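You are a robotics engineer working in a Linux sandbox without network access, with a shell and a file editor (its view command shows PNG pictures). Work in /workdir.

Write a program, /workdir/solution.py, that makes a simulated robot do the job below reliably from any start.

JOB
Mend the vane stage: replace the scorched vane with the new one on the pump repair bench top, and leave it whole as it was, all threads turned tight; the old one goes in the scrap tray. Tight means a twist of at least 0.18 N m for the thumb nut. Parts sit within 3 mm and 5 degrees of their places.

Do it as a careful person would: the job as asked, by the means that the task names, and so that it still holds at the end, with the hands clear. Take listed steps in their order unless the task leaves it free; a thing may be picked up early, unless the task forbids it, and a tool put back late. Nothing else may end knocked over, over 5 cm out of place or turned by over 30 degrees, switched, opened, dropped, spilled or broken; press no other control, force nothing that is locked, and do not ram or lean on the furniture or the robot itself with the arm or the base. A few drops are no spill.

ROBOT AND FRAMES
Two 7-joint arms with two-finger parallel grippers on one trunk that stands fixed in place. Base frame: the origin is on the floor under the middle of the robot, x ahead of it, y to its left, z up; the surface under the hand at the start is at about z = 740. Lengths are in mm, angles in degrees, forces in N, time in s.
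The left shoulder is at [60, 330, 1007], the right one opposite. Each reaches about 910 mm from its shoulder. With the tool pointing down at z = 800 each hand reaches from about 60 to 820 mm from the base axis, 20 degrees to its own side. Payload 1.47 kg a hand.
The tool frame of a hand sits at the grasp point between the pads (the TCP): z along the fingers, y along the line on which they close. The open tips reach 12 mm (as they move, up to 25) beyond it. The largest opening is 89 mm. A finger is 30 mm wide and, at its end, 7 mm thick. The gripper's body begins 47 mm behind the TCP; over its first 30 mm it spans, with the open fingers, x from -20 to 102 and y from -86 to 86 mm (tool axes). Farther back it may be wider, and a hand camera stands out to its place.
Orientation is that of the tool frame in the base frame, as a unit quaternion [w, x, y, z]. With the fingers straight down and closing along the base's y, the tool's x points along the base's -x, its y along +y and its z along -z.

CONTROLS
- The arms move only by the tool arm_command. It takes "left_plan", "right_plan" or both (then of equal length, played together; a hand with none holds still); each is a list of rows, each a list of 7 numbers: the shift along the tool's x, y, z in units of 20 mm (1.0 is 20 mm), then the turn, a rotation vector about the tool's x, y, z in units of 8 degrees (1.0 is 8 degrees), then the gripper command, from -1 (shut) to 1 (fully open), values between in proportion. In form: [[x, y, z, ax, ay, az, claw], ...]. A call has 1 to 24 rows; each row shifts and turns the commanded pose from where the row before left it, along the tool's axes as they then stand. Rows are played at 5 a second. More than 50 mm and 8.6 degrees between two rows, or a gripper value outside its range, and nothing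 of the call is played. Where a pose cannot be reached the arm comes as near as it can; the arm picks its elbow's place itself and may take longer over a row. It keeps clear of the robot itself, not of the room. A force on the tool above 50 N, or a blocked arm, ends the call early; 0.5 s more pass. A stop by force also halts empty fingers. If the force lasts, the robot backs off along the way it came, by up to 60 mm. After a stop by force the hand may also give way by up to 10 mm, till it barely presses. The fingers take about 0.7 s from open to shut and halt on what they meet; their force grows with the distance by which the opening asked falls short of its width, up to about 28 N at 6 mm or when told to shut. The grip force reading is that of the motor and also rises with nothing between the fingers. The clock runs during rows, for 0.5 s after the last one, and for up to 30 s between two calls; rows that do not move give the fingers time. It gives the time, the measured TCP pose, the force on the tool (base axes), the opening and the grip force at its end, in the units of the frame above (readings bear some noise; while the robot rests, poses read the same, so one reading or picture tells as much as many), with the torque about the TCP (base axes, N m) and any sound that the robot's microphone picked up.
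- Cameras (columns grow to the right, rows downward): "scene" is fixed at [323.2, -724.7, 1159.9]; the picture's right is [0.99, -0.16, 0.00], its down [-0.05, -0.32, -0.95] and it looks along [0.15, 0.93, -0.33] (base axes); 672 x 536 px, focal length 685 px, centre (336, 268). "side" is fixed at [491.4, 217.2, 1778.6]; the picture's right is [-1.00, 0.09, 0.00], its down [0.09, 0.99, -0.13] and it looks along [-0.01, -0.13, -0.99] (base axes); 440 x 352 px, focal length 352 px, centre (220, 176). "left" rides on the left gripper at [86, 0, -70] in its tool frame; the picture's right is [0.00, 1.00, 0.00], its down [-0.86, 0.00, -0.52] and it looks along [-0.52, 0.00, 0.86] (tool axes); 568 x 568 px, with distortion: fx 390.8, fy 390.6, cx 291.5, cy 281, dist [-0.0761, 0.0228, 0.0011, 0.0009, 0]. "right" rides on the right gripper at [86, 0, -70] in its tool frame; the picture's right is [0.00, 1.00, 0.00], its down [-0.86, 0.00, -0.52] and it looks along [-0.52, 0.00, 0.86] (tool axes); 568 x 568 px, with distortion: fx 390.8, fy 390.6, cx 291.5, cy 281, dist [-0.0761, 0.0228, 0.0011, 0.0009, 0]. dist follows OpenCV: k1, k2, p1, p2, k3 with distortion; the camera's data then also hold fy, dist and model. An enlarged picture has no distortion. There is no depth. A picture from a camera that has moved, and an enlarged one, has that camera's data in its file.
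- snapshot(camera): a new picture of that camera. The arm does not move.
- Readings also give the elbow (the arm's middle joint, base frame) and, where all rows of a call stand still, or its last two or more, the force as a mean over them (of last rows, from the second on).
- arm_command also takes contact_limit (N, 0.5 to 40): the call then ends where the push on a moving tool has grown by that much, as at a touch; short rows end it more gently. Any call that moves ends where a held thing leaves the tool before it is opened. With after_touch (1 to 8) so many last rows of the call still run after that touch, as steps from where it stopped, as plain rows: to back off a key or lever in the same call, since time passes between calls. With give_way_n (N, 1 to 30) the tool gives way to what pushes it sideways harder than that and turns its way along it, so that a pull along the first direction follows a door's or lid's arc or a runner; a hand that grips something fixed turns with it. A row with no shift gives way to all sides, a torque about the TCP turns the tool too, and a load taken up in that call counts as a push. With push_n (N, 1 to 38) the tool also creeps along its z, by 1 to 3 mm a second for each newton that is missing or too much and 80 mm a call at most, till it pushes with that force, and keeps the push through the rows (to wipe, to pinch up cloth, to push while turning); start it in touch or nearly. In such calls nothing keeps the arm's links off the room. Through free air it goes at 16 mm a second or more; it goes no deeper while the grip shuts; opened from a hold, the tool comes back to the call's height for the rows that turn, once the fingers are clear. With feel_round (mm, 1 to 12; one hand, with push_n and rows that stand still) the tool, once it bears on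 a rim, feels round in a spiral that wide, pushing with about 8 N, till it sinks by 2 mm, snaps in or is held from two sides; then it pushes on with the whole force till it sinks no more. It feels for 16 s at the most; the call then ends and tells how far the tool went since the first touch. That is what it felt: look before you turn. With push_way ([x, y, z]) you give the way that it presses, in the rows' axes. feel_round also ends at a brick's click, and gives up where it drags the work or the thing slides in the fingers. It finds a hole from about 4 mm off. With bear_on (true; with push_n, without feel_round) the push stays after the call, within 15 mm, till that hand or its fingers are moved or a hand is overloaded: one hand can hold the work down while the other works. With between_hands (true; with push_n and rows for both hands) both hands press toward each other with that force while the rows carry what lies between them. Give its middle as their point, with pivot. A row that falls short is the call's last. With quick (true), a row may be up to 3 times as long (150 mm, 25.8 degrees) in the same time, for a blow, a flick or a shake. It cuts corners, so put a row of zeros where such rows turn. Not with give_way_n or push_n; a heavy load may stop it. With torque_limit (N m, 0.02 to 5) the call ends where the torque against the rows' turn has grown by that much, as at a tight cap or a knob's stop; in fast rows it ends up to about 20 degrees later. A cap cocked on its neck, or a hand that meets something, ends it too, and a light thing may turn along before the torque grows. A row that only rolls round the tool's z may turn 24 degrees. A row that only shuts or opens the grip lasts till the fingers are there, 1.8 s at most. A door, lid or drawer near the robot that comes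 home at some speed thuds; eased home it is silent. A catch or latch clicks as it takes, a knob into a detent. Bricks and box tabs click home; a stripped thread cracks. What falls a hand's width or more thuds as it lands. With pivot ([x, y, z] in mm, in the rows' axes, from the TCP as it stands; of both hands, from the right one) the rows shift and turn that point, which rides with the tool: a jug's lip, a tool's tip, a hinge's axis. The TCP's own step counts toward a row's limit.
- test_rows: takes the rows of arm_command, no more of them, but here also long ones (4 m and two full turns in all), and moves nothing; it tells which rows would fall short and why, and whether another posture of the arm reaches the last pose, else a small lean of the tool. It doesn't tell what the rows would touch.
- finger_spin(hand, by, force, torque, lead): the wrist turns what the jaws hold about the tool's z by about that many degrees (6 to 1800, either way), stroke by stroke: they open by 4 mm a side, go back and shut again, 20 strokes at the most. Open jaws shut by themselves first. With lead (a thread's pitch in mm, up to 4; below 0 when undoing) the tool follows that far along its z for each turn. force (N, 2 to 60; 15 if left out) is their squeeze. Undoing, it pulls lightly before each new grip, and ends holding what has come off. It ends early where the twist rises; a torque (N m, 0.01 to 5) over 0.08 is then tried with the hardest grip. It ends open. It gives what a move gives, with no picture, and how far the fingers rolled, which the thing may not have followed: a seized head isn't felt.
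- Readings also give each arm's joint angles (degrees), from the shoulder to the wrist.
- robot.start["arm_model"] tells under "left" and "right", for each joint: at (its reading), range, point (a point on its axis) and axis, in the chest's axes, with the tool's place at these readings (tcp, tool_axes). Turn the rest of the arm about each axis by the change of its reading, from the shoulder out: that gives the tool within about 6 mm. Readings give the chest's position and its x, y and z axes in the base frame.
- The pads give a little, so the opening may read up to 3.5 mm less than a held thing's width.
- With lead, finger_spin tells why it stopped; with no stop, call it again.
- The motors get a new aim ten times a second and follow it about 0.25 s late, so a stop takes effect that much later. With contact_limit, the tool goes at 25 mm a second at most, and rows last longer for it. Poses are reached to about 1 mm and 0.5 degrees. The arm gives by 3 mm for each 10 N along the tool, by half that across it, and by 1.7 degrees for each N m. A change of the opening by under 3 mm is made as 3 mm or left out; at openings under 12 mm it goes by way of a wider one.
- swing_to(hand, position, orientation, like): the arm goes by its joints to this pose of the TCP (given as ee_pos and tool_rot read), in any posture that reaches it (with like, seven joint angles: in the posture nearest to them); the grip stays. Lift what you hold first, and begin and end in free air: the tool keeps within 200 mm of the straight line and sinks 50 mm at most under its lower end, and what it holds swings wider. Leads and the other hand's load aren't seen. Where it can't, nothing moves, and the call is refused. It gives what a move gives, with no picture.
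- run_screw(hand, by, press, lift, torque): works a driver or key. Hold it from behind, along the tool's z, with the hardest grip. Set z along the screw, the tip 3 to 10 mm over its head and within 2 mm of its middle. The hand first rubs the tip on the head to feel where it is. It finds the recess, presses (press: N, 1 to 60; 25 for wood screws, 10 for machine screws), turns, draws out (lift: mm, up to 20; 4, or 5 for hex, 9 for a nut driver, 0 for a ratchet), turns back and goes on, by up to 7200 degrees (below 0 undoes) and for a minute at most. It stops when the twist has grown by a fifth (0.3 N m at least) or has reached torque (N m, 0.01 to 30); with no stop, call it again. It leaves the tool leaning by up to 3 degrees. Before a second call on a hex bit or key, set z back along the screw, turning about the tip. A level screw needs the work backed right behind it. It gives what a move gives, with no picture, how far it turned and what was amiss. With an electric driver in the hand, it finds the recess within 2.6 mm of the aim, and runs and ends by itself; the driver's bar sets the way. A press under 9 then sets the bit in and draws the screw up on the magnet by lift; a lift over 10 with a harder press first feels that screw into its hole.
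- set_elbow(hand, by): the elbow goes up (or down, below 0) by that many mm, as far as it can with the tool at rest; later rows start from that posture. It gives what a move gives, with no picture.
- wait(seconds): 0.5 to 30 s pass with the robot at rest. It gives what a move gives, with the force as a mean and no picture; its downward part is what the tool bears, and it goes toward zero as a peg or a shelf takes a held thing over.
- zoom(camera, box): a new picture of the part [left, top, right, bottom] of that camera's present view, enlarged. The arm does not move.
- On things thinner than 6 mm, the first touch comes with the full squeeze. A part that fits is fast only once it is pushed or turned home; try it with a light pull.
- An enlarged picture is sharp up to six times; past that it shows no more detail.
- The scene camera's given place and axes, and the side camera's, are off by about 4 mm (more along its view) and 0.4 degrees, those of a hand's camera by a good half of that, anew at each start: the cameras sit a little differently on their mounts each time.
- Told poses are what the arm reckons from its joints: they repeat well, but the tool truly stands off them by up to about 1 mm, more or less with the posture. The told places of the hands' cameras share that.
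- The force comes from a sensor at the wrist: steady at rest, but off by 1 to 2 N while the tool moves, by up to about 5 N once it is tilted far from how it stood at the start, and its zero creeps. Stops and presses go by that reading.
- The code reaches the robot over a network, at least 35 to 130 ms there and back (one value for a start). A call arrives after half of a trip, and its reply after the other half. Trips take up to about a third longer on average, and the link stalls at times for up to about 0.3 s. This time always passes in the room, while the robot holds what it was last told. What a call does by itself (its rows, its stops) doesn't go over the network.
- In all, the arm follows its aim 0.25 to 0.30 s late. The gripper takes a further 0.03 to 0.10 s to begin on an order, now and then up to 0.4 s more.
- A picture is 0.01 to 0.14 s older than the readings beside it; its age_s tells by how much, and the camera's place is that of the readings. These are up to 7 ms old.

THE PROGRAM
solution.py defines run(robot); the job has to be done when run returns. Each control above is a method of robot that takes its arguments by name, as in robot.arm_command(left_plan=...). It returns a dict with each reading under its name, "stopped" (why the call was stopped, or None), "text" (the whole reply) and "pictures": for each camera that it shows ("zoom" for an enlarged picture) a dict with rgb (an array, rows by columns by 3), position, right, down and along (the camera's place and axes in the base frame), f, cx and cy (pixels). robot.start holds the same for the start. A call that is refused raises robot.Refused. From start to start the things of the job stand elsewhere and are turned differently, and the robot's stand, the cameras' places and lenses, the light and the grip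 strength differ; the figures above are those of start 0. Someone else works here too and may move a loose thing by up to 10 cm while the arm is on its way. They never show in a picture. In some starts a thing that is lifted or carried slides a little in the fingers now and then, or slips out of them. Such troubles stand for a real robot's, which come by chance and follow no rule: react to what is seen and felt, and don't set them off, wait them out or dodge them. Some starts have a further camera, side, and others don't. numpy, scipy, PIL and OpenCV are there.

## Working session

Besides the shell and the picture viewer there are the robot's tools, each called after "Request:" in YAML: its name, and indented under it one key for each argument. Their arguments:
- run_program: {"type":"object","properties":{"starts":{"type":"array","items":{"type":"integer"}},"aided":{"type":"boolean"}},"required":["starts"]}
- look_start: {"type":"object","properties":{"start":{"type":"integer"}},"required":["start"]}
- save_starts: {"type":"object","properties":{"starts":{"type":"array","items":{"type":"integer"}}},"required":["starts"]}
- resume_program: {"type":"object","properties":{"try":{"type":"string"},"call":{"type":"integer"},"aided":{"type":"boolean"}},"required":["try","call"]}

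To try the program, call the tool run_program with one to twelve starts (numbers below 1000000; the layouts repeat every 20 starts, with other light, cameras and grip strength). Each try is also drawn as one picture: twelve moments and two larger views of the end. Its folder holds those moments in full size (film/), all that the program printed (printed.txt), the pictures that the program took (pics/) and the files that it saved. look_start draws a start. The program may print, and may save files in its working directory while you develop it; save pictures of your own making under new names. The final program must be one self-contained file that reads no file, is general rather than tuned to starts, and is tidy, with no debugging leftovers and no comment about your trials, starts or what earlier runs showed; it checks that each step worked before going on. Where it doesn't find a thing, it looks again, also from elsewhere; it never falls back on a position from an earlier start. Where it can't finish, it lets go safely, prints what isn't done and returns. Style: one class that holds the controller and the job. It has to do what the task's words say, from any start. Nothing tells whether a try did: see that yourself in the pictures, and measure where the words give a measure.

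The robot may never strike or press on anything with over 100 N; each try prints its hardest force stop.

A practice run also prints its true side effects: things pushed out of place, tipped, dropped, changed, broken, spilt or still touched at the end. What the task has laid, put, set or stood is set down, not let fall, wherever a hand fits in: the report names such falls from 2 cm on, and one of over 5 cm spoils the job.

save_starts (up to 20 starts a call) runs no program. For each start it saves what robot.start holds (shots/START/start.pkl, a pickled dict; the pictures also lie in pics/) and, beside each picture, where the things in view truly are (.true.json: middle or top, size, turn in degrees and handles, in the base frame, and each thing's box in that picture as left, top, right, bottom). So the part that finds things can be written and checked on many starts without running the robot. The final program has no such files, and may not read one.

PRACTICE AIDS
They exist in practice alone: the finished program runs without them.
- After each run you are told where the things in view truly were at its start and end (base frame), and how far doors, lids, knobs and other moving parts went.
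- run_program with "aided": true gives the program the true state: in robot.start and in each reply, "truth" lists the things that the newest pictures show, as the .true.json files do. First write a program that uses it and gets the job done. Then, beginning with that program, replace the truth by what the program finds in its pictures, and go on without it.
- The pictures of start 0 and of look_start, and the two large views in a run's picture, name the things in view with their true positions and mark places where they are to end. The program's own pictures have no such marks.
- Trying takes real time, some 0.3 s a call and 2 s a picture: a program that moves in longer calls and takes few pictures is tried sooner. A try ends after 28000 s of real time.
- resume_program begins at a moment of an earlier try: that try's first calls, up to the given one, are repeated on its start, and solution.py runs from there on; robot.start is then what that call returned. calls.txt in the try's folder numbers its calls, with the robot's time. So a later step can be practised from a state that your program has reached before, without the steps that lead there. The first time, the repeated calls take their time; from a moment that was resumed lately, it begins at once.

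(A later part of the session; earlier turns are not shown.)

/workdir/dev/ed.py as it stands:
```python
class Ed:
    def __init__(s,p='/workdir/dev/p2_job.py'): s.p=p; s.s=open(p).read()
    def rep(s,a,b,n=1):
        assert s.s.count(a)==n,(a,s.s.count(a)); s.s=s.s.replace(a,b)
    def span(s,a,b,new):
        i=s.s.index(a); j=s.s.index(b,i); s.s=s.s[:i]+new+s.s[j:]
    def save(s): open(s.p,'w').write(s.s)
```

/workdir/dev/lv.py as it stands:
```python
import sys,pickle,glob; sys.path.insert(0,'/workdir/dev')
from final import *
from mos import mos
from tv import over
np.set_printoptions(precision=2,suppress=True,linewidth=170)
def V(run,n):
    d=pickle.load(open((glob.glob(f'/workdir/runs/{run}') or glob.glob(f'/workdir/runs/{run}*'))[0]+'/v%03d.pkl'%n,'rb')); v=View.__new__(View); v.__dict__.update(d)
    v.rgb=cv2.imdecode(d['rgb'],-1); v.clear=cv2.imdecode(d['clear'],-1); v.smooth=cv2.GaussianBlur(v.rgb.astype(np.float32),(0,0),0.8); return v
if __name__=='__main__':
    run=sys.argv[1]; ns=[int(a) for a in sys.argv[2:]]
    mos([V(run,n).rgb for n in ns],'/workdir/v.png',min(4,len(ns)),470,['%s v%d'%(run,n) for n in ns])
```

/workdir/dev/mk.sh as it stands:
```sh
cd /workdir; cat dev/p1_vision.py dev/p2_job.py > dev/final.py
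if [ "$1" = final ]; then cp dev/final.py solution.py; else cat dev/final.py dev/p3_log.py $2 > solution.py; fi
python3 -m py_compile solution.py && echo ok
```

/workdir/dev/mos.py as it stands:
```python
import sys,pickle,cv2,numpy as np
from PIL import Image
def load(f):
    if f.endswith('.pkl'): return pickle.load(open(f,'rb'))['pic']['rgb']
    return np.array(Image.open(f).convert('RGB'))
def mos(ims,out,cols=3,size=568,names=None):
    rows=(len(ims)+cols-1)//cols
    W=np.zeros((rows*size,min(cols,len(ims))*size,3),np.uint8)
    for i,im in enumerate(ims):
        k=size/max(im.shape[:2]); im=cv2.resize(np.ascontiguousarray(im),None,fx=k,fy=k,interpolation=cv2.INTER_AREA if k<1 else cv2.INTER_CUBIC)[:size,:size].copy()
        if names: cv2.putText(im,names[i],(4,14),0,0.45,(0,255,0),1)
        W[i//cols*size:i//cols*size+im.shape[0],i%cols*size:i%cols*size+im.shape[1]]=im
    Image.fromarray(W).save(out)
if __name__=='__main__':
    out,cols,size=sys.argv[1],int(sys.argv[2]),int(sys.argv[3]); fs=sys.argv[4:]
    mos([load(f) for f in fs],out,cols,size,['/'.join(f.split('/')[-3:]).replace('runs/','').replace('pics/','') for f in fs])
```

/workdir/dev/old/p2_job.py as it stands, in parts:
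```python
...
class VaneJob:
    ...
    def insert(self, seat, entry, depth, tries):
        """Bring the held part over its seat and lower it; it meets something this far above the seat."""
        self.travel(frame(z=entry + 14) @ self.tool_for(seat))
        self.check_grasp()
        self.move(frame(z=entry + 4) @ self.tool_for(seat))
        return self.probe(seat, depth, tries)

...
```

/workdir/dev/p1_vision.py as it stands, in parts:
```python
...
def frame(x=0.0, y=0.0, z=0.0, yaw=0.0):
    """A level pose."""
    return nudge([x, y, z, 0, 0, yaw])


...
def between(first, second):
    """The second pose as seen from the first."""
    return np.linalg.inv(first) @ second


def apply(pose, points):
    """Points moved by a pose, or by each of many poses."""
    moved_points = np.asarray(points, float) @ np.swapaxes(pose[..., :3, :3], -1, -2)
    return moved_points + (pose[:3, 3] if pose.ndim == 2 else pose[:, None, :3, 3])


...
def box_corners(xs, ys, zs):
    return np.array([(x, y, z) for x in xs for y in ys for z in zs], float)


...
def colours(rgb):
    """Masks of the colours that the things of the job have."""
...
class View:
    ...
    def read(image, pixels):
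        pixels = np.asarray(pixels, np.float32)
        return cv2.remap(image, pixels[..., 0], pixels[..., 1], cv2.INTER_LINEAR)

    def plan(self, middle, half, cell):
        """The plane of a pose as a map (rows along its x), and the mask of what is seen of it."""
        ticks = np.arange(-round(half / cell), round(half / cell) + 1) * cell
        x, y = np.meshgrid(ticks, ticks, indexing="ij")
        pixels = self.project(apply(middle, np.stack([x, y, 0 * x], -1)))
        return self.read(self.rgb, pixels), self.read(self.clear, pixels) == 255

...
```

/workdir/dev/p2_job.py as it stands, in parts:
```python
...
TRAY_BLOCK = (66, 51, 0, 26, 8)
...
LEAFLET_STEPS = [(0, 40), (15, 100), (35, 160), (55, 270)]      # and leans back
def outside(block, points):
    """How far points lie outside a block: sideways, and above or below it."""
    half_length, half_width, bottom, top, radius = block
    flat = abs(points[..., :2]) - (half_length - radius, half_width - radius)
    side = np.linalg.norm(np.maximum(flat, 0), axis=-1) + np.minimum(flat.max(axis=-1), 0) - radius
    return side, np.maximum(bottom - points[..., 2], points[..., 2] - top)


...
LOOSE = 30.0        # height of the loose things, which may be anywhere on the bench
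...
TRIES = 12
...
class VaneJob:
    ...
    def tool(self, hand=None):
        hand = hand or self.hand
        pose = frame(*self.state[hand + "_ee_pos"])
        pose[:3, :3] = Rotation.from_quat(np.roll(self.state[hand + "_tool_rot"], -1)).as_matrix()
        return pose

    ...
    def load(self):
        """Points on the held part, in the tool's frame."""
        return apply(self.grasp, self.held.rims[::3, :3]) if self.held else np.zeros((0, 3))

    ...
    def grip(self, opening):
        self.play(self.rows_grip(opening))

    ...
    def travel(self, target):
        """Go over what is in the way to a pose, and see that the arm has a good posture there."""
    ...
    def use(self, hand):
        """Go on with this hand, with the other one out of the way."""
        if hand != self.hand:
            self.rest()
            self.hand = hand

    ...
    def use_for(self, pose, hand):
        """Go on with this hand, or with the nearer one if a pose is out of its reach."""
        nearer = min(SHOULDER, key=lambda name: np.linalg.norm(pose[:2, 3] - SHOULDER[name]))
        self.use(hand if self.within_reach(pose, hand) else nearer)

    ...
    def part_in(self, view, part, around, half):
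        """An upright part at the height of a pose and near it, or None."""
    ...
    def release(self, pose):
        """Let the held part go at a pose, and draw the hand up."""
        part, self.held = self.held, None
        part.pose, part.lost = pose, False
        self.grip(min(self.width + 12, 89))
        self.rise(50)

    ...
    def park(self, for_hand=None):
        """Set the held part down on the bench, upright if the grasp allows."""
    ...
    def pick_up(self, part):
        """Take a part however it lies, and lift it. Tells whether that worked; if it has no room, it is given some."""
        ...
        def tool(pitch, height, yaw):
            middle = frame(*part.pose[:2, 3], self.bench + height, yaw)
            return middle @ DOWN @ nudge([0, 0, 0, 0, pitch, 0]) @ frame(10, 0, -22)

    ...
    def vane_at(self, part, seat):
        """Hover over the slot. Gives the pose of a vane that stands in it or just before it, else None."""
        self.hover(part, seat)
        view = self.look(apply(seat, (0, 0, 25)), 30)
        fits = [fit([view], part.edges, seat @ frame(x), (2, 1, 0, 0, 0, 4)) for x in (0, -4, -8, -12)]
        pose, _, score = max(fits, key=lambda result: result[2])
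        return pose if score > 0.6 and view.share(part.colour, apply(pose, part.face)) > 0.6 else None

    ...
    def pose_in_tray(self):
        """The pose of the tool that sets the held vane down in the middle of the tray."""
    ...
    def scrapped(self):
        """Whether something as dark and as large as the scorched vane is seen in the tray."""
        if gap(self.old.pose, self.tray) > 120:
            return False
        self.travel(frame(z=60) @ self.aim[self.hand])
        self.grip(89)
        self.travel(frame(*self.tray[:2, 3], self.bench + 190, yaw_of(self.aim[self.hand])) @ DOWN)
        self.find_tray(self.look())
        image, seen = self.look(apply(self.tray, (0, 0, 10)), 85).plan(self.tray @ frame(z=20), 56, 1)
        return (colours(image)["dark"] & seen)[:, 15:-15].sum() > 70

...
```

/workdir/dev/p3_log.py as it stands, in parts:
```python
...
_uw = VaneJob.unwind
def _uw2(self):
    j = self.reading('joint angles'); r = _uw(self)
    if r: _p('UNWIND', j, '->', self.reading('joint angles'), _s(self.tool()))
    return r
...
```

```bash
cd /workdir; ls shots | head -50 | tr '\n' ' '; cat > dev/lay.py <<'E'
import json,glob,pickle,numpy as np
def layouts():
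    L={}
    for r in sorted(glob.glob('/workdir/runs/039_*')+glob.glob('/workdir/runs/040_*')+glob.glob('/workdir/runs/032_*')):
        k=int(r.split('start')[-1])%20; T=L.setdefault(k,{})
        for f in sorted(glob.glob(r+'/v0[0-3]*.pkl')):
            if all(n in T for n in ('vane stage leaflet','scrap tray','end cover')): break
            for t in pickle.load(open(f,'rb')).get('truth') or []: T.setdefault(t['name'],t)
    return L
if __name__=='__main__':
  for k,T in sorted(layouts().items()):
    s=T['end cover']['centre']; r=lambda n:np.array([round(T[n]['centre'][i]-s[i]) for i in (0,1)])
    if 'vane stage leaflet' not in T: print(k,'no leaflet'); continue
    y=np.radians(T['vane stage leaflet']['yaw']); u=np.array([np.cos(y),np.sin(y)]); n=np.array([-u[1],u[0]])
    c=r('vane stage leaflet')
    print(k,s[:2],'tray',r('scrap tray'),T['scrap tray']['yaw'],'leaf front corners',(c-96*n+210*u).round(),(c-96*n-210*u).round())
E
python3 dev/lay.py
```

```text
0 1 10 11 12 13 14 15 16 17 18 19 2 3 4 5 6 7 8 9 0 [446.0, 50.0] tray [101 309] -123.0 leaf front corners [ 227. -248.] [132. 161.]
1 [546.0, 50.0] tray [-70 296] -68.0 leaf front corners [ 220. -264.] [ 90. 135.]
2 [446.0, 50.0] tray [-55 284] -64.0 leaf front corners [ 117. -131.] [131. 289.]
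3 [496.0, 0.0] tray [-10 325] -70.0 leaf front corners [ 221. -268.] [119. 140.]
4 [546.0, -100.0] tray [ 27 281] -108.0 leaf front corners [ 195. -270.] [115. 142.]
5 [496.0, -100.0] tray [ 43 299] -61.0 leaf front corners [ 201. -237.] [164. 182.]
6 [496.0, -50.0] tray [124 311] -68.0 leaf front corners [ 130. -195.] [246. 208.]
7 [596.0, 50.0] tray [-40 230] -63.0 leaf front corners [ 230. -177.] [157. 236.]
8 [496.0, -50.0] tray [ 26 289] -97.0 leaf front corners [ 140. -229.] [162. 191.]
9 [546.0, -100.0] tray [ 22 300] -100.0 leaf front corners [ 110. -278.] [118. 142.]
10 [496.0, 0.0] tray [ 79 281] -81.0 leaf front corners [ 217. -311.] [108.  95.]
11 [496.0, -50.0] tray [ 47 320] -113.0 leaf front corners [ 133. -262.] [155. 158.]
12 [446.0, 50.0] tray [ 25 225] -81.0 leaf front corners [ 242. -211.] [154. 199.]
13 [446.0, 0.0] tray [ 38 239] -79.0 leaf front corners [ 204. -271.] [124. 141.]
14 [446.0, 50.0] tray [178 198] -91.0 leaf front corners [ 104. -336.] [90. 84.]
15 [496.0, 50.0] tray [-58 216] -122.0 leaf front corners [ 129. -231.] [238. 175.]
16 [596.0, 0.0] tray [ 32 274] -103.0 leaf front corners [ 164. -182.] [215. 235.]
17 [446.0, 100.0] tray [163 216] -88.0 leaf front corners [ 158. -307.] [195. 112.]
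18 [446.0, -50.0] tray [ 28 219] -99.0 leaf front corners [ 105. -271.] [200. 138.]
19 [446.0, 50.0] tray [164 265] -94.0 leaf front corners [ 128. -303.] [230. 105.]
```

```bash
cd /workdir; python3 - <<'E'
import sys; sys.path.insert(0,'dev')
from lv import *
ims=[]
for k in (14,17,19,6,0,2):
    st=pickle.load(open(f'shots/{k}/start.pkl','rb')); ims.append(st['pictures']['left']['rgb'])
mos(ims,'v.png',3,440,['14','17','19','6','0','2'])
E
```

```text
(no output)
```

View /workdir/v.png

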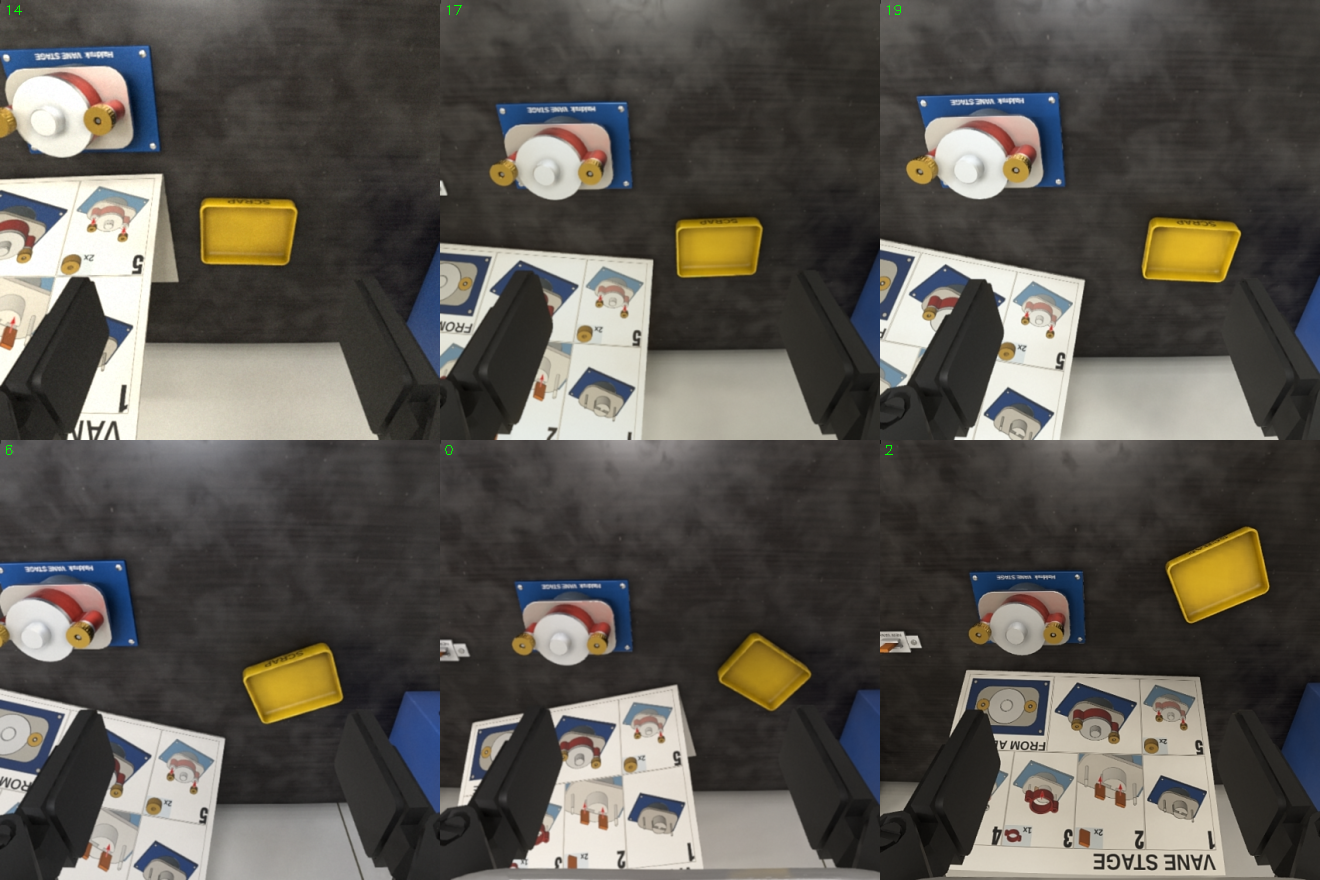

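```bash
cd /workdir; python3 - <<'E'
import sys; sys.path.insert(0,'dev')
from ed import Ed
e=Ed()
e.rep('''        blocks += [(frame(foot + back + 200, 0, self.bench), (200, 700, 0, top, 0)) for back, top in LEAFLET_STEPS]
''','''        nook, edge = (0, 0) if self.tray is None else self.tray[:2, 3] + (60, -75)      # no leaflet by the tray
        blocks += [(frame(front + back + 200, edge + side * 500, self.bench), (200, 500, 0, top, 0))
                   for side, front in ((-1, foot), (1, max(foot, nook))) for back, top in LEAFLET_STEPS]
''')
e.rep('''        inside = box_corners(range(-52, 53, 4), range(-36, 37, 4), (4,))
        for _ in range(4):
''','''        inside = box_corners(range(-52, 53, 4), range(-36, 37, 4), (4,))
        if self.tray[0, 3] > self.tool()[0, 3] + 60:
            self.travel(frame(self.tool()[0, 3] - self.tray[0, 3], 0, LOOSE + 7) @ self.pose_in_tray())
        for _ in range(4):
''')
e.rep('''                return self.release(self.tool() @ self.grasp)
        self.park()
''','''                return self.release(self.tool() @ self.grasp)
        self.park("left")
''')
e.rep('''        self.travel(frame(z=60) @ self.aim[self.hand])
        self.grip(89)
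        self.travel(frame(*self.tray''','''        self.use_for(self.tray, self.hand)
        self.travel(frame(z=60) @ self.aim[self.hand])
        self.grip(89)
        self.travel(frame(*self.tray''')
e.rep('''(colours(image)["dark"] & seen)[:, 15:-15]''','''(colours(image)["drab"] & seen)[:, 15:-15]''')
e.rep('''"""Whether something as dark and as large as the scorched vane is seen in the tray."""''','''"""Whether something as drab and as large as the scorched vane is seen in the tray."""''')
e.rep('''        for _ in range(TRIES):
            with suppress(Lost):
                pose = self.vane_at(part, seat)
                if pose is not None:
''','''        for _ in range(TRIES):
            self.use("left")
            with suppress(Lost):
                pose = self.vane_at(part, seat)
                if pose is not None:
''')
e.rep('''                    taken = not self.scrapped() and self.pick_up(part)
''','''                    beside, _ = outside(TRAY_BLOCK, apply(between(self.tray, part.pose), part.middle))
                    taken = beside > -7 and self.pick_up(part)
''')
e.save()
E
cat > /tmp/t.py <<'E'
import sys; sys.path.insert(0,'/workdir/dev')
from lv import *
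import glob,re
for r in sorted(glob.glob('/workdir/runs/0*')):
    if r.split('/')[-1][:3] not in('032','039','040'): continue
    L=open(r+'/log.txt').read()
    o=[]
    for n,res in re.findall(r'tray_in v(\d+) .*\n *[\d.]+ +scrapped = (\w+)',L):
        v=V(r.split('/')[-1],int(n)+1)
        image,seen=v.plan(v.tray@frame(z=20),56,1)
        o.append((res[0],int((colours(image)['dark']&seen)[:,15:-15].sum()),int((colours(image)['drab']&seen)[:,15:-15].sum())))
    print(o,end=' ')
E
sh dev/mk.sh; python3 /tmp/t.py
```

```text
ok
[('T', 108, 108)] [('T', 139, 146)] [('T', 103, 104)] [('T', 144, 146)] [('T', 122, 123)] [('T', 130, 132)] [('T', 124, 134)] [('T', 137, 138)] [('T', 109, 119)] [('T', 110, 110)] [('T', 98, 98)] [('T', 113, 114)] [('T', 103, 104)] [('T', 99, 99)] [('T', 108, 108)] [('T', 104, 104)] [('T', 122, 126)] [('T', 155, 157)] [('T', 114, 117)] [('T', 126, 133)] [] [('T', 128, 168)] [('T', 106, 106)] [('T', 126, 130)] [('T', 137, 138)] [('T', 159, 162)] [('F', 0, 0), ('F', 0, 0), ('F', 0, 0), ('F', 0, 0), ('F', 0, 0), ('F', 0, 0), ('T', 391, 502)] [('T', 105, 105)] [('T', 103, 103)] [] [('F', 0, 0)] [('T', 113, 114)] 
```

```bash
cd /workdir; sed -i 's/\[:, 15:-15\].sum() > 70/[:, 15:-15].sum() > 50/' dev/p2_job.py; (cat dev/e8.py; echo "_SEED=2") > /tmp/x.py; sh dev/mk.sh dev /tmp/x.py
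```

```text
ok
```

Request:
run_program:
  starts: [36,40,42,46,48,50,52,53,54,57,58,59]
  aided: true

```text
start 36: the program ran to its end; ended at 8 s after 3 calls; force stops 0; side effects: none; picture: runs/041_start36/film.png
truly, at the start (base frame, mm): vane middle [656.0, -250.0, 758.0], turned -90.0 degrees; stator ring middle [596.0, 0.0, 801.0], turned -90.0 degrees; end cover middle [596.0, 0.0, 828.0], turned -90.0 degrees; thumb nut middle [596.0, 50.0, 830.0], turned -90.0 degrees; thumb nut middle [596.0, -50.0, 830.0], turned -90.0 degrees; scrap top [628.0, 274.0, 744.0], turned -103.0 degrees
truly, at the end (base frame, mm): vane middle [656.0, -250.0, 758.0], turned -90.0 degrees; stator ring middle [596.0, 0.0, 801.0], turned -90.0 degrees; end cover middle [596.0, 0.0, 828.0], turned -90.0 degrees; thumb nut middle [596.0, 50.0, 830.0], turned -90.0 degrees; thumb nut middle [596.0, -50.0, 830.0], turned -90.0 degrees; scrap top [628.0, 274.0, 744.0], turned -103.0 degrees; vane stage leaflet middle [881.0, 15.0, 873.0], turned -97.0 degrees; scrap tray middle [628.0, 274.0, 752.0], turned -103.0 degrees
   7.6 ! measure TypeError _uw2() takes 1 positional argument but 2 were given
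TypeError: _uw2() takes 1 positional argument but 2 were given
end t 7.6 real 4 short 0 unwind 0 lost 0 seek 0

start 40: the program ran to its end; ended at 8 s after 3 calls; force stops 0; side effects: none; picture: runs/041_start40/film.png
truly, at the start (base frame, mm): vane middle [506.0, -200.0, 758.0], turned -90.0 degrees; stator ring middle [446.0, 50.0, 801.0], turned -90.0 degrees; end cover middle [446.0, 50.0, 828.0], turned -90.0 degrees; thumb nut middle [446.0, 100.0, 830.0], turned -90.0 degrees; thumb nut middle [446.0, 0.0, 830.0], turned -90.0 degrees; scrap top [547.0, 359.0, 744.0], turned -123.0 degrees; vane stage leaflet middle [719.0, 28.0, 873.0], turned -77.0 degrees; scrap tray middle [547.0, 359.0, 752.0], turned -123.0 degrees
truly, at the end (base frame, mm): vane middle [506.0, -200.0, 758.0], turned -90.0 degrees; stator ring middle [446.0, 50.0, 801.0], turned -90.0 degrees; end cover middle [446.0, 50.0, 828.0], turned -90.0 degrees; thumb nut middle [446.0, 100.0, 830.0], turned -90.0 degrees; thumb nut middle [446.0, 0.0, 830.0], turned -90.0 degrees; scrap top [547.0, 359.0, 744.0], turned -123.0 degrees; vane stage leaflet middle [719.0, 28.0, 873.0], turned -77.0 degrees; scrap tray middle [547.0, 359.0, 752.0], turned -123.0 degrees
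   7.8 ! measure TypeError _uw2() takes 1 positional argument but 2 were given
TypeError: _uw2() takes 1 positional argument but 2 were given
end t 7.8 real 4 short 0 unwind 0 lost 0 seek 0

start 42: the program ran to its end; ended at 7 s after 3 calls; force stops 0; side effects: none; picture: runs/041_start42/film.png
truly, at the start (base frame, mm): vane middle [506.0, -200.0, 758.0], turned -90.0 degrees; stator ring middle [446.0, 50.0, 801.0], turned -90.0 degrees; end cover middle [446.0, 50.0, 828.0], turned -90.0 degrees; thumb nut middle [446.0, 100.0, 830.0], turned -90.0 degrees; thumb nut middle [446.0, 0.0, 830.0], turned -90.0 degrees; scrap top [391.0, 334.0, 744.0], turned -64.0 degrees; scrap tray middle [391.0, 334.0, 752.0], turned -64.0 degrees; vane stage leaflet middle [666.0, 126.0, 873.0], turned -92.0 degrees
truly, at the end (base frame, mm): vane middle [506.0, -200.0, 758.0], turned -90.0 degrees; stator ring middle [446.0, 50.0, 801.0], turned -90.0 degrees; end cover middle [446.0, 50.0, 828.0], turned -90.0 degrees; thumb nut middle [446.0, 100.0, 830.0], turned -90.0 degrees; thumb nut middle [446.0, 0.0, 830.0], turned -90.0 degrees; scrap top [391.0, 334.0, 744.0], turned -64.0 degrees; vane stage leaflet middle [666.0, 126.0, 873.0], turned -92.0 degrees; scrap tray middle [391.0, 334.0, 752.0], turned -64.0 degrees
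   7.2 ! measure TypeError _uw2() takes 1 positional argument but 2 were given
TypeError: _uw2() takes 1 positional argument but 2 were given
end t 7.2 real 4 short 0 unwind 0 lost 0 seek 0

start 46: the program ran to its end; ended at 8 s after 3 calls; force stops 0; side effects: none; picture: runs/041_start46/film.png
truly, at the start (base frame, mm): vane middle [556.0, -300.0, 758.0], turned -90.0 degrees; stator ring middle [496.0, -50.0, 801.0], turned -90.0 degrees; end cover middle [496.0, -50.0, 828.0], turned -90.0 degrees; thumb nut middle [496.0, 0.0, 830.0], turned -90.0 degrees; thumb nut middle [496.0, -100.0, 830.0], turned -90.0 degrees; scrap top [620.0, 261.0, 744.0], turned -68.0 degrees; scrap tray middle [620.0, 261.0, 752.0], turned -68.0 degrees
truly, at the end (base frame, mm): vane middle [556.0, -300.0, 758.0], turned -90.0 degrees; stator ring middle [496.0, -50.0, 801.0], turned -90.0 degrees; end cover middle [496.0, -50.0, 828.0], turned -90.0 degrees; thumb nut middle [496.0, 0.0, 830.0], turned -90.0 degrees; thumb nut middle [496.0, -100.0, 830.0], turned -90.0 degrees; scrap top [620.0, 261.0, 744.0], turned -68.0 degrees; vane stage leaflet middle [776.0, -70.0, 873.0], turned -106.0 degrees; scrap tray middle [620.0, 261.0, 752.0], turned -68.0 degrees
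   7.5 ! measure TypeError _uw2() takes 1 positional argument but 2 were given
TypeError: _uw2() takes 1 positional argument but 2 were given
end t 7.5 real 3 short 0 unwind 0 lost 0 seek 0

start 48: the program ran to its end; ended at 7 s after 3 calls; force stops 0; side effects: none; picture: runs/041_start48/film.png
truly, at the start (base frame, mm): vane middle [556.0, -300.0, 758.0], turned -90.0 degrees; stator ring middle [496.0, -50.0, 801.0], turned -90.0 degrees; end cover middle [496.0, -50.0, 828.0], turned -90.0 degrees; thumb nut middle [496.0, 0.0, 830.0], turned -90.0 degrees; thumb nut middle [496.0, -100.0, 830.0], turned -90.0 degrees; scrap top [522.0, 239.0, 744.0], turned -97.0 degrees; vane stage leaflet middle [743.0, -74.0, 873.0], turned -93.0 degrees; scrap tray middle [522.0, 239.0, 752.0], turned -97.0 degrees
truly, at the end (base frame, mm): vane middle [556.0, -300.0, 758.0], turned -90.0 degrees; stator ring middle [496.0, -50.0, 801.0], turned -90.0 degrees; end cover middle [496.0, -50.0, 828.0], turned -90.0 degrees; thumb nut middle [496.0, 0.0, 830.0], turned -90.0 degrees; thumb nut middle [496.0, -100.0, 830.0], turned -90.0 degrees; scrap top [522.0, 239.0, 744.0], turned -97.0 degrees; vane stage leaflet middle [743.0, -74.0, 873.0], turned -93.0 degrees; scrap tray middle [522.0, 239.0, 752.0], turned -97.0 degrees
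   7.2 ! measure TypeError _uw2() takes 1 positional argument but 2 were given
TypeError: _uw2() takes 1 positional argument but 2 were given
end t 7.2 real 3 short 0 unwind 0 lost 0 seek 0

start 50: the program ran to its end; ended at 7 s after 3 calls; force stops 0; side effects: none; picture: runs/041_start50/film.png
truly, at the start (base frame, mm): vane middle [556.0, -250.0, 758.0], turned -90.0 degrees; stator ring middle [496.0, 0.0, 801.0], turned -90.0 degrees; end cover middle [496.0, 0.0, 828.0], turned -90.0 degrees; thumb nut middle [496.0, 50.0, 830.0], turned -90.0 degrees; thumb nut middle [496.0, -50.0, 830.0], turned -90.0 degrees; scrap top [575.0, 281.0, 744.0], turned -81.0 degrees; scrap tray middle [575.0, 281.0, 752.0], turned -81.0 degrees; vane stage leaflet middle [751.0, -82.0, 873.0], turned -75.0 degrees
truly, at the end (base frame, mm): vane middle [556.0, -250.0, 758.0], turned -90.0 degrees; stator ring middle [496.0, 0.0, 801.0], turned -90.0 degrees; end cover middle [496.0, 0.0, 828.0], turned -90.0 degrees; thumb nut middle [496.0, 50.0, 830.0], turned -90.0 degrees; thumb nut middle [496.0, -50.0, 830.0], turned -90.0 degrees; scrap top [575.0, 281.0, 744.0], turned -81.0 degrees; vane stage leaflet middle [751.0, -82.0, 873.0], turned -75.0 degrees; scrap tray middle [575.0, 281.0, 752.0], turned -81.0 degrees
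   7.4 ! measure TypeError _uw2() takes 1 positional argument but 2 were given
TypeError: _uw2() takes 1 positional argument but 2 were given
end t 7.4 real 3 short 0 unwind 0 lost 0 seek 0

start 52: the program ran to its end; ended at 7 s after 3 calls; force stops 0; side effects: none; picture: runs/041_start52/film.png
truly, at the start (base frame, mm): vane middle [506.0, -200.0, 758.0], turned -90.0 degrees; stator ring middle [446.0, 50.0, 801.0], turned -90.0 degrees; end cover middle [446.0, 50.0, 828.0], turned -90.0 degrees; thumb nut middle [446.0, 100.0, 830.0], turned -90.0 degrees; thumb nut middle [446.0, 0.0, 830.0], turned -90.0 degrees; scrap top [471.0, 275.0, 744.0], turned -81.0 degrees; scrap tray middle [471.0, 275.0, 752.0], turned -81.0 degrees
truly, at the end (base frame, mm): vane middle [506.0, -200.0, 758.0], turned -90.0 degrees; stator ring middle [446.0, 50.0, 801.0], turned -90.0 degrees; end cover middle [446.0, 50.0, 828.0], turned -90.0 degrees; thumb nut middle [446.0, 100.0, 830.0], turned -90.0 degrees; thumb nut middle [446.0, 0.0, 830.0], turned -90.0 degrees; scrap top [471.0, 275.0, 744.0], turned -81.0 degrees; scrap tray middle [471.0, 275.0, 752.0], turned -81.0 degrees; vane stage leaflet middle [738.0, 64.0, 873.0], turned -78.0 degrees
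   7.3 ! measure TypeError _uw2() takes 1 positional argument but 2 were given
TypeError: _uw2() takes 1 positional argument but 2 were given
end t 7.3 real 3 short 0 unwind 0 lost 0 seek 0

start 53: the program ran to its end; ended at 7 s after 3 calls; force stops 0; side effects: none; picture: runs/041_start53/film.png
truly, at the start (base frame, mm): vane middle [506.0, -250.0, 758.0], turned -90.0 degrees; stator ring middle [446.0, 0.0, 801.0], turned -90.0 degrees; end cover middle [446.0, 0.0, 828.0], turned -90.0 degrees; thumb nut middle [446.0, 50.0, 830.0], turned -90.0 degrees; thumb nut middle [446.0, -50.0, 830.0], turned -90.0 degrees; scrap top [484.0, 239.0, 744.0], turned -79.0 degrees; scrap tray middle [484.0, 239.0, 752.0], turned -79.0 degrees; vane stage leaflet middle [704.0, -47.0, 873.0], turned -79.0 degrees
truly, at the end (base frame, mm): vane middle [506.0, -250.0, 758.0], turned -90.0 degrees; stator ring middle [446.0, 0.0, 801.0], turned -90.0 degrees; end cover middle [446.0, 0.0, 828.0], turned -90.0 degrees; thumb nut middle [446.0, 50.0, 830.0], turned -90.0 degrees; thumb nut middle [446.0, -50.0, 830.0], turned -90.0 degrees; scrap top [484.0, 239.0, 744.0], turned -79.0 degrees; vane stage leaflet middle [704.0, -47.0, 873.0], turned -79.0 degrees; scrap tray middle [484.0, 239.0, 752.0], turned -79.0 degrees
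   6.8 ! measure TypeError _uw2() takes 1 positional argument but 2 were given
TypeError: _uw2() takes 1 positional argument but 2 were given
end t 6.8 real 4 short 0 unwind 0 lost 0 seek 0

start 54: the program ran to its end; ended at 7 s after 3 calls; force stops 0; side effects: none; picture: runs/041_start54/film.png
truly, at the start (base frame, mm): vane middle [506.0, -200.0, 758.0], turned -90.0 degrees; stator ring middle [446.0, 50.0, 801.0], turned -90.0 degrees; end cover middle [446.0, 50.0, 828.0], turned -90.0 degrees; thumb nut middle [446.0, 100.0, 830.0], turned -90.0 degrees; thumb nut middle [446.0, 0.0, 830.0], turned -90.0 degrees; scrap top [624.0, 248.0, 744.0], turned -91.0 degrees; scrap tray middle [624.0, 248.0, 752.0], turned -91.0 degrees; vane stage leaflet middle [639.0, -73.0, 873.0], turned -88.0 degrees; ring binder middle [736.0, 590.0, 899.0], turned -90.0 degrees
truly, at the end (base frame, mm): vane middle [506.0, -200.0, 758.0], turned -90.0 degrees; stator ring middle [446.0, 50.0, 801.0], turned -90.0 degrees; end cover middle [446.0, 50.0, 828.0], turned -90.0 degrees; thumb nut middle [446.0, 100.0, 830.0], turned -90.0 degrees; thumb nut middle [446.0, 0.0, 830.0], turned -90.0 degrees; scrap top [624.0, 248.0, 744.0], turned -91.0 degrees; vane stage leaflet middle [639.0, -73.0, 873.0], turned -88.0 degrees; scrap tray middle [624.0, 248.0, 752.0], turned -91.0 degrees
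   7.2 ! measure TypeError _uw2() takes 1 positional argument but 2 were given
TypeError: _uw2() takes 1 positional argument but 2 were given
end t 7.2 real 3 short 0 unwind 0 lost 0 seek 0

start 57: the program ran to its end; ended at 7 s after 3 calls; force stops 0; side effects: none; picture: runs/041_start57/film.png
truly, at the start (base frame, mm): vane middle [506.0, -150.0, 758.0], turned -90.0 degrees; stator ring middle [446.0, 100.0, 801.0], turned -90.0 degrees; end cover middle [446.0, 100.0, 828.0], turned -90.0 degrees; thumb nut middle [446.0, 150.0, 830.0], turned -90.0 degrees; thumb nut middle [446.0, 50.0, 830.0], turned -90.0 degrees; scrap top [609.0, 316.0, 744.0], turned -88.0 degrees; scrap tray middle [609.0, 316.0, 752.0], turned -88.0 degrees; vane stage leaflet middle [718.0, -5.0, 873.0], turned -95.0 degrees
truly, at the end (base frame, mm): vane middle [506.0, -150.0, 758.0], turned -90.0 degrees; stator ring middle [446.0, 100.0, 801.0], turned -90.0 degrees; end cover middle [446.0, 100.0, 828.0], turned -90.0 degrees; thumb nut middle [446.0, 150.0, 830.0], turned -90.0 degrees; thumb nut middle [446.0, 50.0, 830.0], turned -90.0 degrees; scrap top [609.0, 316.0, 744.0], turned -88.0 degrees; vane stage leaflet middle [718.0, -5.0, 873.0], turned -95.0 degrees; scrap tray middle [609.0, 316.0, 752.0], turned -88.0 degrees
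   7.3 ! measure TypeError _uw2() takes 1 positional argument but 2 were given
TypeError: _uw2() takes 1 positional argument but 2 were given
end t 7.3 real 4 short 0 unwind 0 lost 0 seek 0

start 58: the program ran to its end; ended at 7 s after 3 calls; force stops 0; side effects: none; picture: runs/041_start58/film.png
truly, at the start (base frame, mm): vane middle [506.0, -300.0, 758.0], turned -90.0 degrees; stator ring middle [446.0, -50.0, 801.0], turned -90.0 degrees; end cover middle [446.0, -50.0, 828.0], turned -90.0 degrees; thumb nut middle [446.0, 0.0, 830.0], turned -90.0 degrees; thumb nut middle [446.0, -100.0, 830.0], turned -90.0 degrees; scrap top [474.0, 169.0, 744.0], turned -99.0 degrees; scrap tray middle [474.0, 169.0, 752.0], turned -99.0 degrees; vane stage leaflet middle [692.0, -139.0, 873.0], turned -103.0 degrees
truly, at the end (base frame, mm): vane middle [506.0, -300.0, 758.0], turned -90.0 degrees; stator ring middle [446.0, -50.0, 801.0], turned -90.0 degrees; end cover middle [446.0, -50.0, 828.0], turned -90.0 degrees; thumb nut middle [446.0, 0.0, 830.0], turned -90.0 degrees; thumb nut middle [446.0, -100.0, 830.0], turned -90.0 degrees; scrap top [474.0, 169.0, 744.0], turned -99.0 degrees; vane stage leaflet middle [692.0, -139.0, 873.0], turned -103.0 degrees; scrap tray middle [474.0, 169.0, 752.0], turned -99.0 degrees
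   6.7 ! measure TypeError _uw2() takes 1 positional argument but 2 were given
TypeError: _uw2() takes 1 positional argument but 2 were given
end t 6.7 real 3 short 0 unwind 0 lost 0 seek 0

start 59: the program ran to its end; ended at 8 s after 3 calls; force stops 0; side effects: none; picture: runs/041_start59/film.png
truly, at the start (base frame, mm): vane middle [506.0, -200.0, 758.0], turned -90.0 degrees; stator ring middle [446.0, 50.0, 801.0], turned -90.0 degrees; end cover middle [446.0, 50.0, 828.0], turned -90.0 degrees; thumb nut middle [446.0, 100.0, 830.0], turned -90.0 degrees; thumb nut middle [446.0, 0.0, 830.0], turned -90.0 degrees; scrap top [610.0, 315.0, 744.0], turned -94.0 degrees; vane stage leaflet middle [718.0, -73.0, 873.0], turned -104.0 degrees
truly, at the end (base frame, mm): vane middle [506.0, -200.0, 758.0], turned -90.0 degrees; stator ring middle [446.0, 50.0, 801.0], turned -90.0 degrees; end cover middle [446.0, 50.0, 828.0], turned -90.0 degrees; thumb nut middle [446.0, 100.0, 830.0], turned -90.0 degrees; thumb nut middle [446.0, 0.0, 830.0], turned -90.0 degrees; scrap top [610.0, 315.0, 744.0], turned -94.0 degrees; vane stage leaflet middle [718.0, -73.0, 873.0], turned -104.0 degrees; scrap tray middle [610.0, 315.0, 752.0], turned -94.0 degrees
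   7.7 ! measure TypeError _uw2() takes 1 positional argument but 2 were given
TypeError: _uw2() takes 1 positional argument but 2 were given
end t 7.7 real 4 short 0 unwind 0 lost 0 seek 0
```

```bash
cd /workdir; sed -i 's/def _uw2(self):/def _uw2(self, *a):/; s/r = _uw(self)$/r = _uw(self, *a)/' dev/p3_log.py; grep -n "_uw" dev/p3_log.py; sh dev/mk.sh dev /tmp/x.py; rm -rf runs/041_*
```

```text
48:_uw = VaneJob.unwind
49:def _uw2(self, *a):
50:    j = self.reading('joint angles'); r = _uw(self, *a)
53:VaneJob.unwind = _uw2
ok
```

Request:
run_program:
  starts: [54]
  aided: true

```text
start 54: the program ran to its end; ended at 1079 s after 690 calls; force stops 0; side effects: none; picture: runs/042_start54/film.png
truly, at the start (base frame, mm): vane middle [506.0, -200.0, 758.0], turned -90.0 degrees; stator ring middle [446.0, 50.0, 801.0], turned -90.0 degrees; end cover middle [446.0, 50.0, 828.0], turned -90.0 degrees; thumb nut middle [446.0, 100.0, 830.0], turned -90.0 degrees; thumb nut middle [446.0, 0.0, 830.0], turned -90.0 degrees; scrap top [624.0, 248.0, 744.0], turned -91.0 degrees; scrap tray middle [624.0, 248.0, 752.0], turned -91.0 degrees; vane stage leaflet middle [639.0, -73.0, 873.0], turned -88.0 degrees; ring binder middle [736.0, 590.0, 899.0], turned -90.0 degrees
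truly, at the end (base frame, mm): vane middle [446.0, 71.0, 800.0], turned -90.0 degrees; stator ring middle [447.0, 50.0, 801.0], turned -90.0 degrees; end cover middle [447.0, 50.0, 828.0], turned -90.0 degrees; thumb nut middle [446.0, 100.0, 830.0], turned 122.0 degrees; thumb nut middle [446.0, 0.0, 830.0], turned 79.0 degrees; scorched vane middle [620.0, 248.0, 758.0], turned 165.0 degrees; scrap top [624.0, 248.0, 744.0], turned -91.0 degrees
 241.0   ! DROPPED thumb nut d104 at rel [ 15.37 148.98  37.11]
 374.7   ! DROPPED scorched vane d188 at rel [  4.96 154.86  40.64]
 730.7   ! DROPPED new vane d206 at rel [ 12.99 -77.66 100.68]
end t 1078.9 real 635 short 0 unwind 5 lost 3 seek 3
```

```bash
cd /workdir; cat > dev/sm.sh <<'E'
# summary of logs: sh dev/sm.sh RUNGLOB [width]
for f in /workdir/runs/$1/log.txt; do echo "== $f"; grep -E "DROPPED|! .* Lost|pose_in|> (recover|draw_out|turn_over|flip|take_back)|pick_up =|turn_over =|best_hold|part_in.*None|SHORT|Stopped|mended|Error|measure = False" $f | cut -c1-${2:-150}; done
E
sh dev/sm.sh 042_start54; grep -E "^ *[0-9.]+ >|UNWIND" runs/042_start54/log.txt | cut -c1-170
```

```text
== /workdir/runs/042_start54/log.txt
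 241.0   ! DROPPED thumb nut d104 at rel [ 15.37 148.98  37.11]
 241.0  ! park Lost 
 245.0  > recover right thumb nut
 279.8    pose_in (v23,v24,v25,v26) thumb nut [456.08 163.21 753.9 ] = <455.5 163.1 739.9 y51.6> q0.94 s-1.00
 374.7   ! DROPPED scorched vane d188 at rel [  4.96 154.86  40.64]
 374.7  ! scrap Lost 
 434.8   pose_in (v42,v43,v44,v45) scorched vane [541.25 -91.8  794.  ] = None q0.34 s-1.00
 455.1   pose_in (v46,v47,v48,v49) scorched vane [541.25 -31.8  802.  ] = None q0.28 s-1.00
 476.1   pose_in (v50,v51,v52,v53) scorched vane [427.25 196.2  754.  ] = None q0.31 s-1.00
 518.9   pose_in (v58,v59,v60,v61) scorched vane [442.29  -1.67 802.  ] = None q0.41 s-1.00
 539.0   pose_in (v62,v63,v64,v65) scorched vane [391.29  25.33 754.  ] = None q0.37 s-1.00
 566.9   pose_in (v66,v67,v68,v69) scorched vane [ 199.29 -250.67  762.  ] = None q0.32 s-1.00
 618.9   pose_in (v74,v75,v76,v77) scorched vane [427.29  51.33 842.  ] = None q0.31 s-1.00
 639.3   pose_in (v78,v79,v80,v81) scorched vane [442.29   3.33 818.  ] = None q0.38 s-1.00
 660.2   pose_in (v82,v83,v84,v85) scorched vane [427.29 198.33 746.  ] = <434.5 195.5 740.0 y-27.5> q0.90 s-1.00
 660.2   best_hold scorched vane = (grip6,<418.6 203.8 776.3 y-27.5>) 
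 678.2  pick_up = True 
 730.7   ! DROPPED new vane d206 at rel [ 12.99 -77.66 100.68]
 730.7  ! into_slot Lost 
 734.3  > recover right new vane
 771.6    pose_in (v98,v99,v100,v101) new vane [ 471.7  -150.43  753.9 ] = <473.6 -166.9 749.0 y81.5 t-3.4,57.2> q0.70 s-1.00
 771.6    best_hold new vane = (grip6,<471.8 -137.1 775.6 y93.4 t1.7,-28.6>) 
 787.5   pick_up = True 
The vane stage is mended.
  67.2 > undo right thumb nut
 159.0 > undo right thumb nut
 284.7 > take_off right end cover
 311.7 > take_off right stator ring
 338.1 > take_out_vane right
 345.0   UNWIND [62.6, -69.5, -47.3, 121.7, -47.2, 110.5, -69.2] -> [-28.6, -28.0, -1.7, 126.9, -0.4, 81.2, -120.0] <348.3 500.1 1067.0 y-90.0 t0.1,-0.4>
 382.1   UNWIND [-67.7, 21.6, 75.2, 136.1, -176.5, -12.0, 134.6] -> [10.6, -34.4, 0.0, 150.1, 28.3, 38.8, -51.1] <444.6 211.9 1020.1 y-43.6 t23.0,-21.6>
 391.5   UNWIND [-79.2, -61.4, 102.0, 91.5, 29.5, 88.7, 108.8] -> [69.5, 26.1, -27.0, 78.3, -12.4, 100.9, 132.6] <446.0 19.7 1019.6 y89.8 t0.1,31.2>
 605.4   UNWIND [-61.6, -48.5, 74.5, 116.9, 46.5, 83.2, 91.3] -> [33.4, -4.4, 1.0, 120.2, 0.4, 64.5, 127.0] <428.1 76.8 976.5 y92.8 t-0.4,-0.1>
 696.2 > put_in_vane left
 703.4   UNWIND [78.1, -74.9, -42.3, 125.2, -46.0, 115.5, -49.5] -> [-14.3, -34.7, -1.1, 131.0, -0.3, 83.8, -105.2] <350.2 -411.0 1070.6 y90.0 t0.0,0.3>
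 829.8 > put_on right stator ring
 857.6 > put_on right end cover
 882.8 > screw_on right thumb nut
 981.0 > screw_on right thumb nut
```

```bash
cd /workdir; grep likely runs/042_start54/log.txt | cut -c1-200; python3 dev/lv.py 042_start54 50 51 52 53 38 39 40 41
```

```text
 261.4    likely_points (v19,v20,v21,v22) thumb nut [462.08 199.21 777.01] = ([456.08 163.21 753.9 ],[690.08 -97.79 761.9 ],[ 705.08 -127.79  745.9 ]) 
 412.2   likely_points (v38,v39,v40,v41) scorched vane [451.25 205.2  780.64] = ([541.25 -91.8  794.  ],[541.25 -31.8  802.  ],[427.25 196.2  754.  ]) 
 498.1   likely_points (v54,v55,v56,v57) scorched vane [ 346.29 -169.67  830.  ] = ([442.29  -1.67 802.  ],[391.29  25.33 754.  ],[ 199.29 -250.67  762.  ]) 
 595.1   likely_points (v70,v71,v72,v73) scorched vane [346.29 270.33 830.  ] = ([427.29  51.33 842.  ],[442.29   3.33 818.  ],[427.29 198.33 746.  ]) 
 752.6    likely_points (v94,v95,v96,v97) new vane [459.7  -27.43 840.58] = ([ 471.7  -150.43  753.9 ],[ 621.7  -192.43  753.9 ],[708.7  -27.43 745.9 ]) 
```

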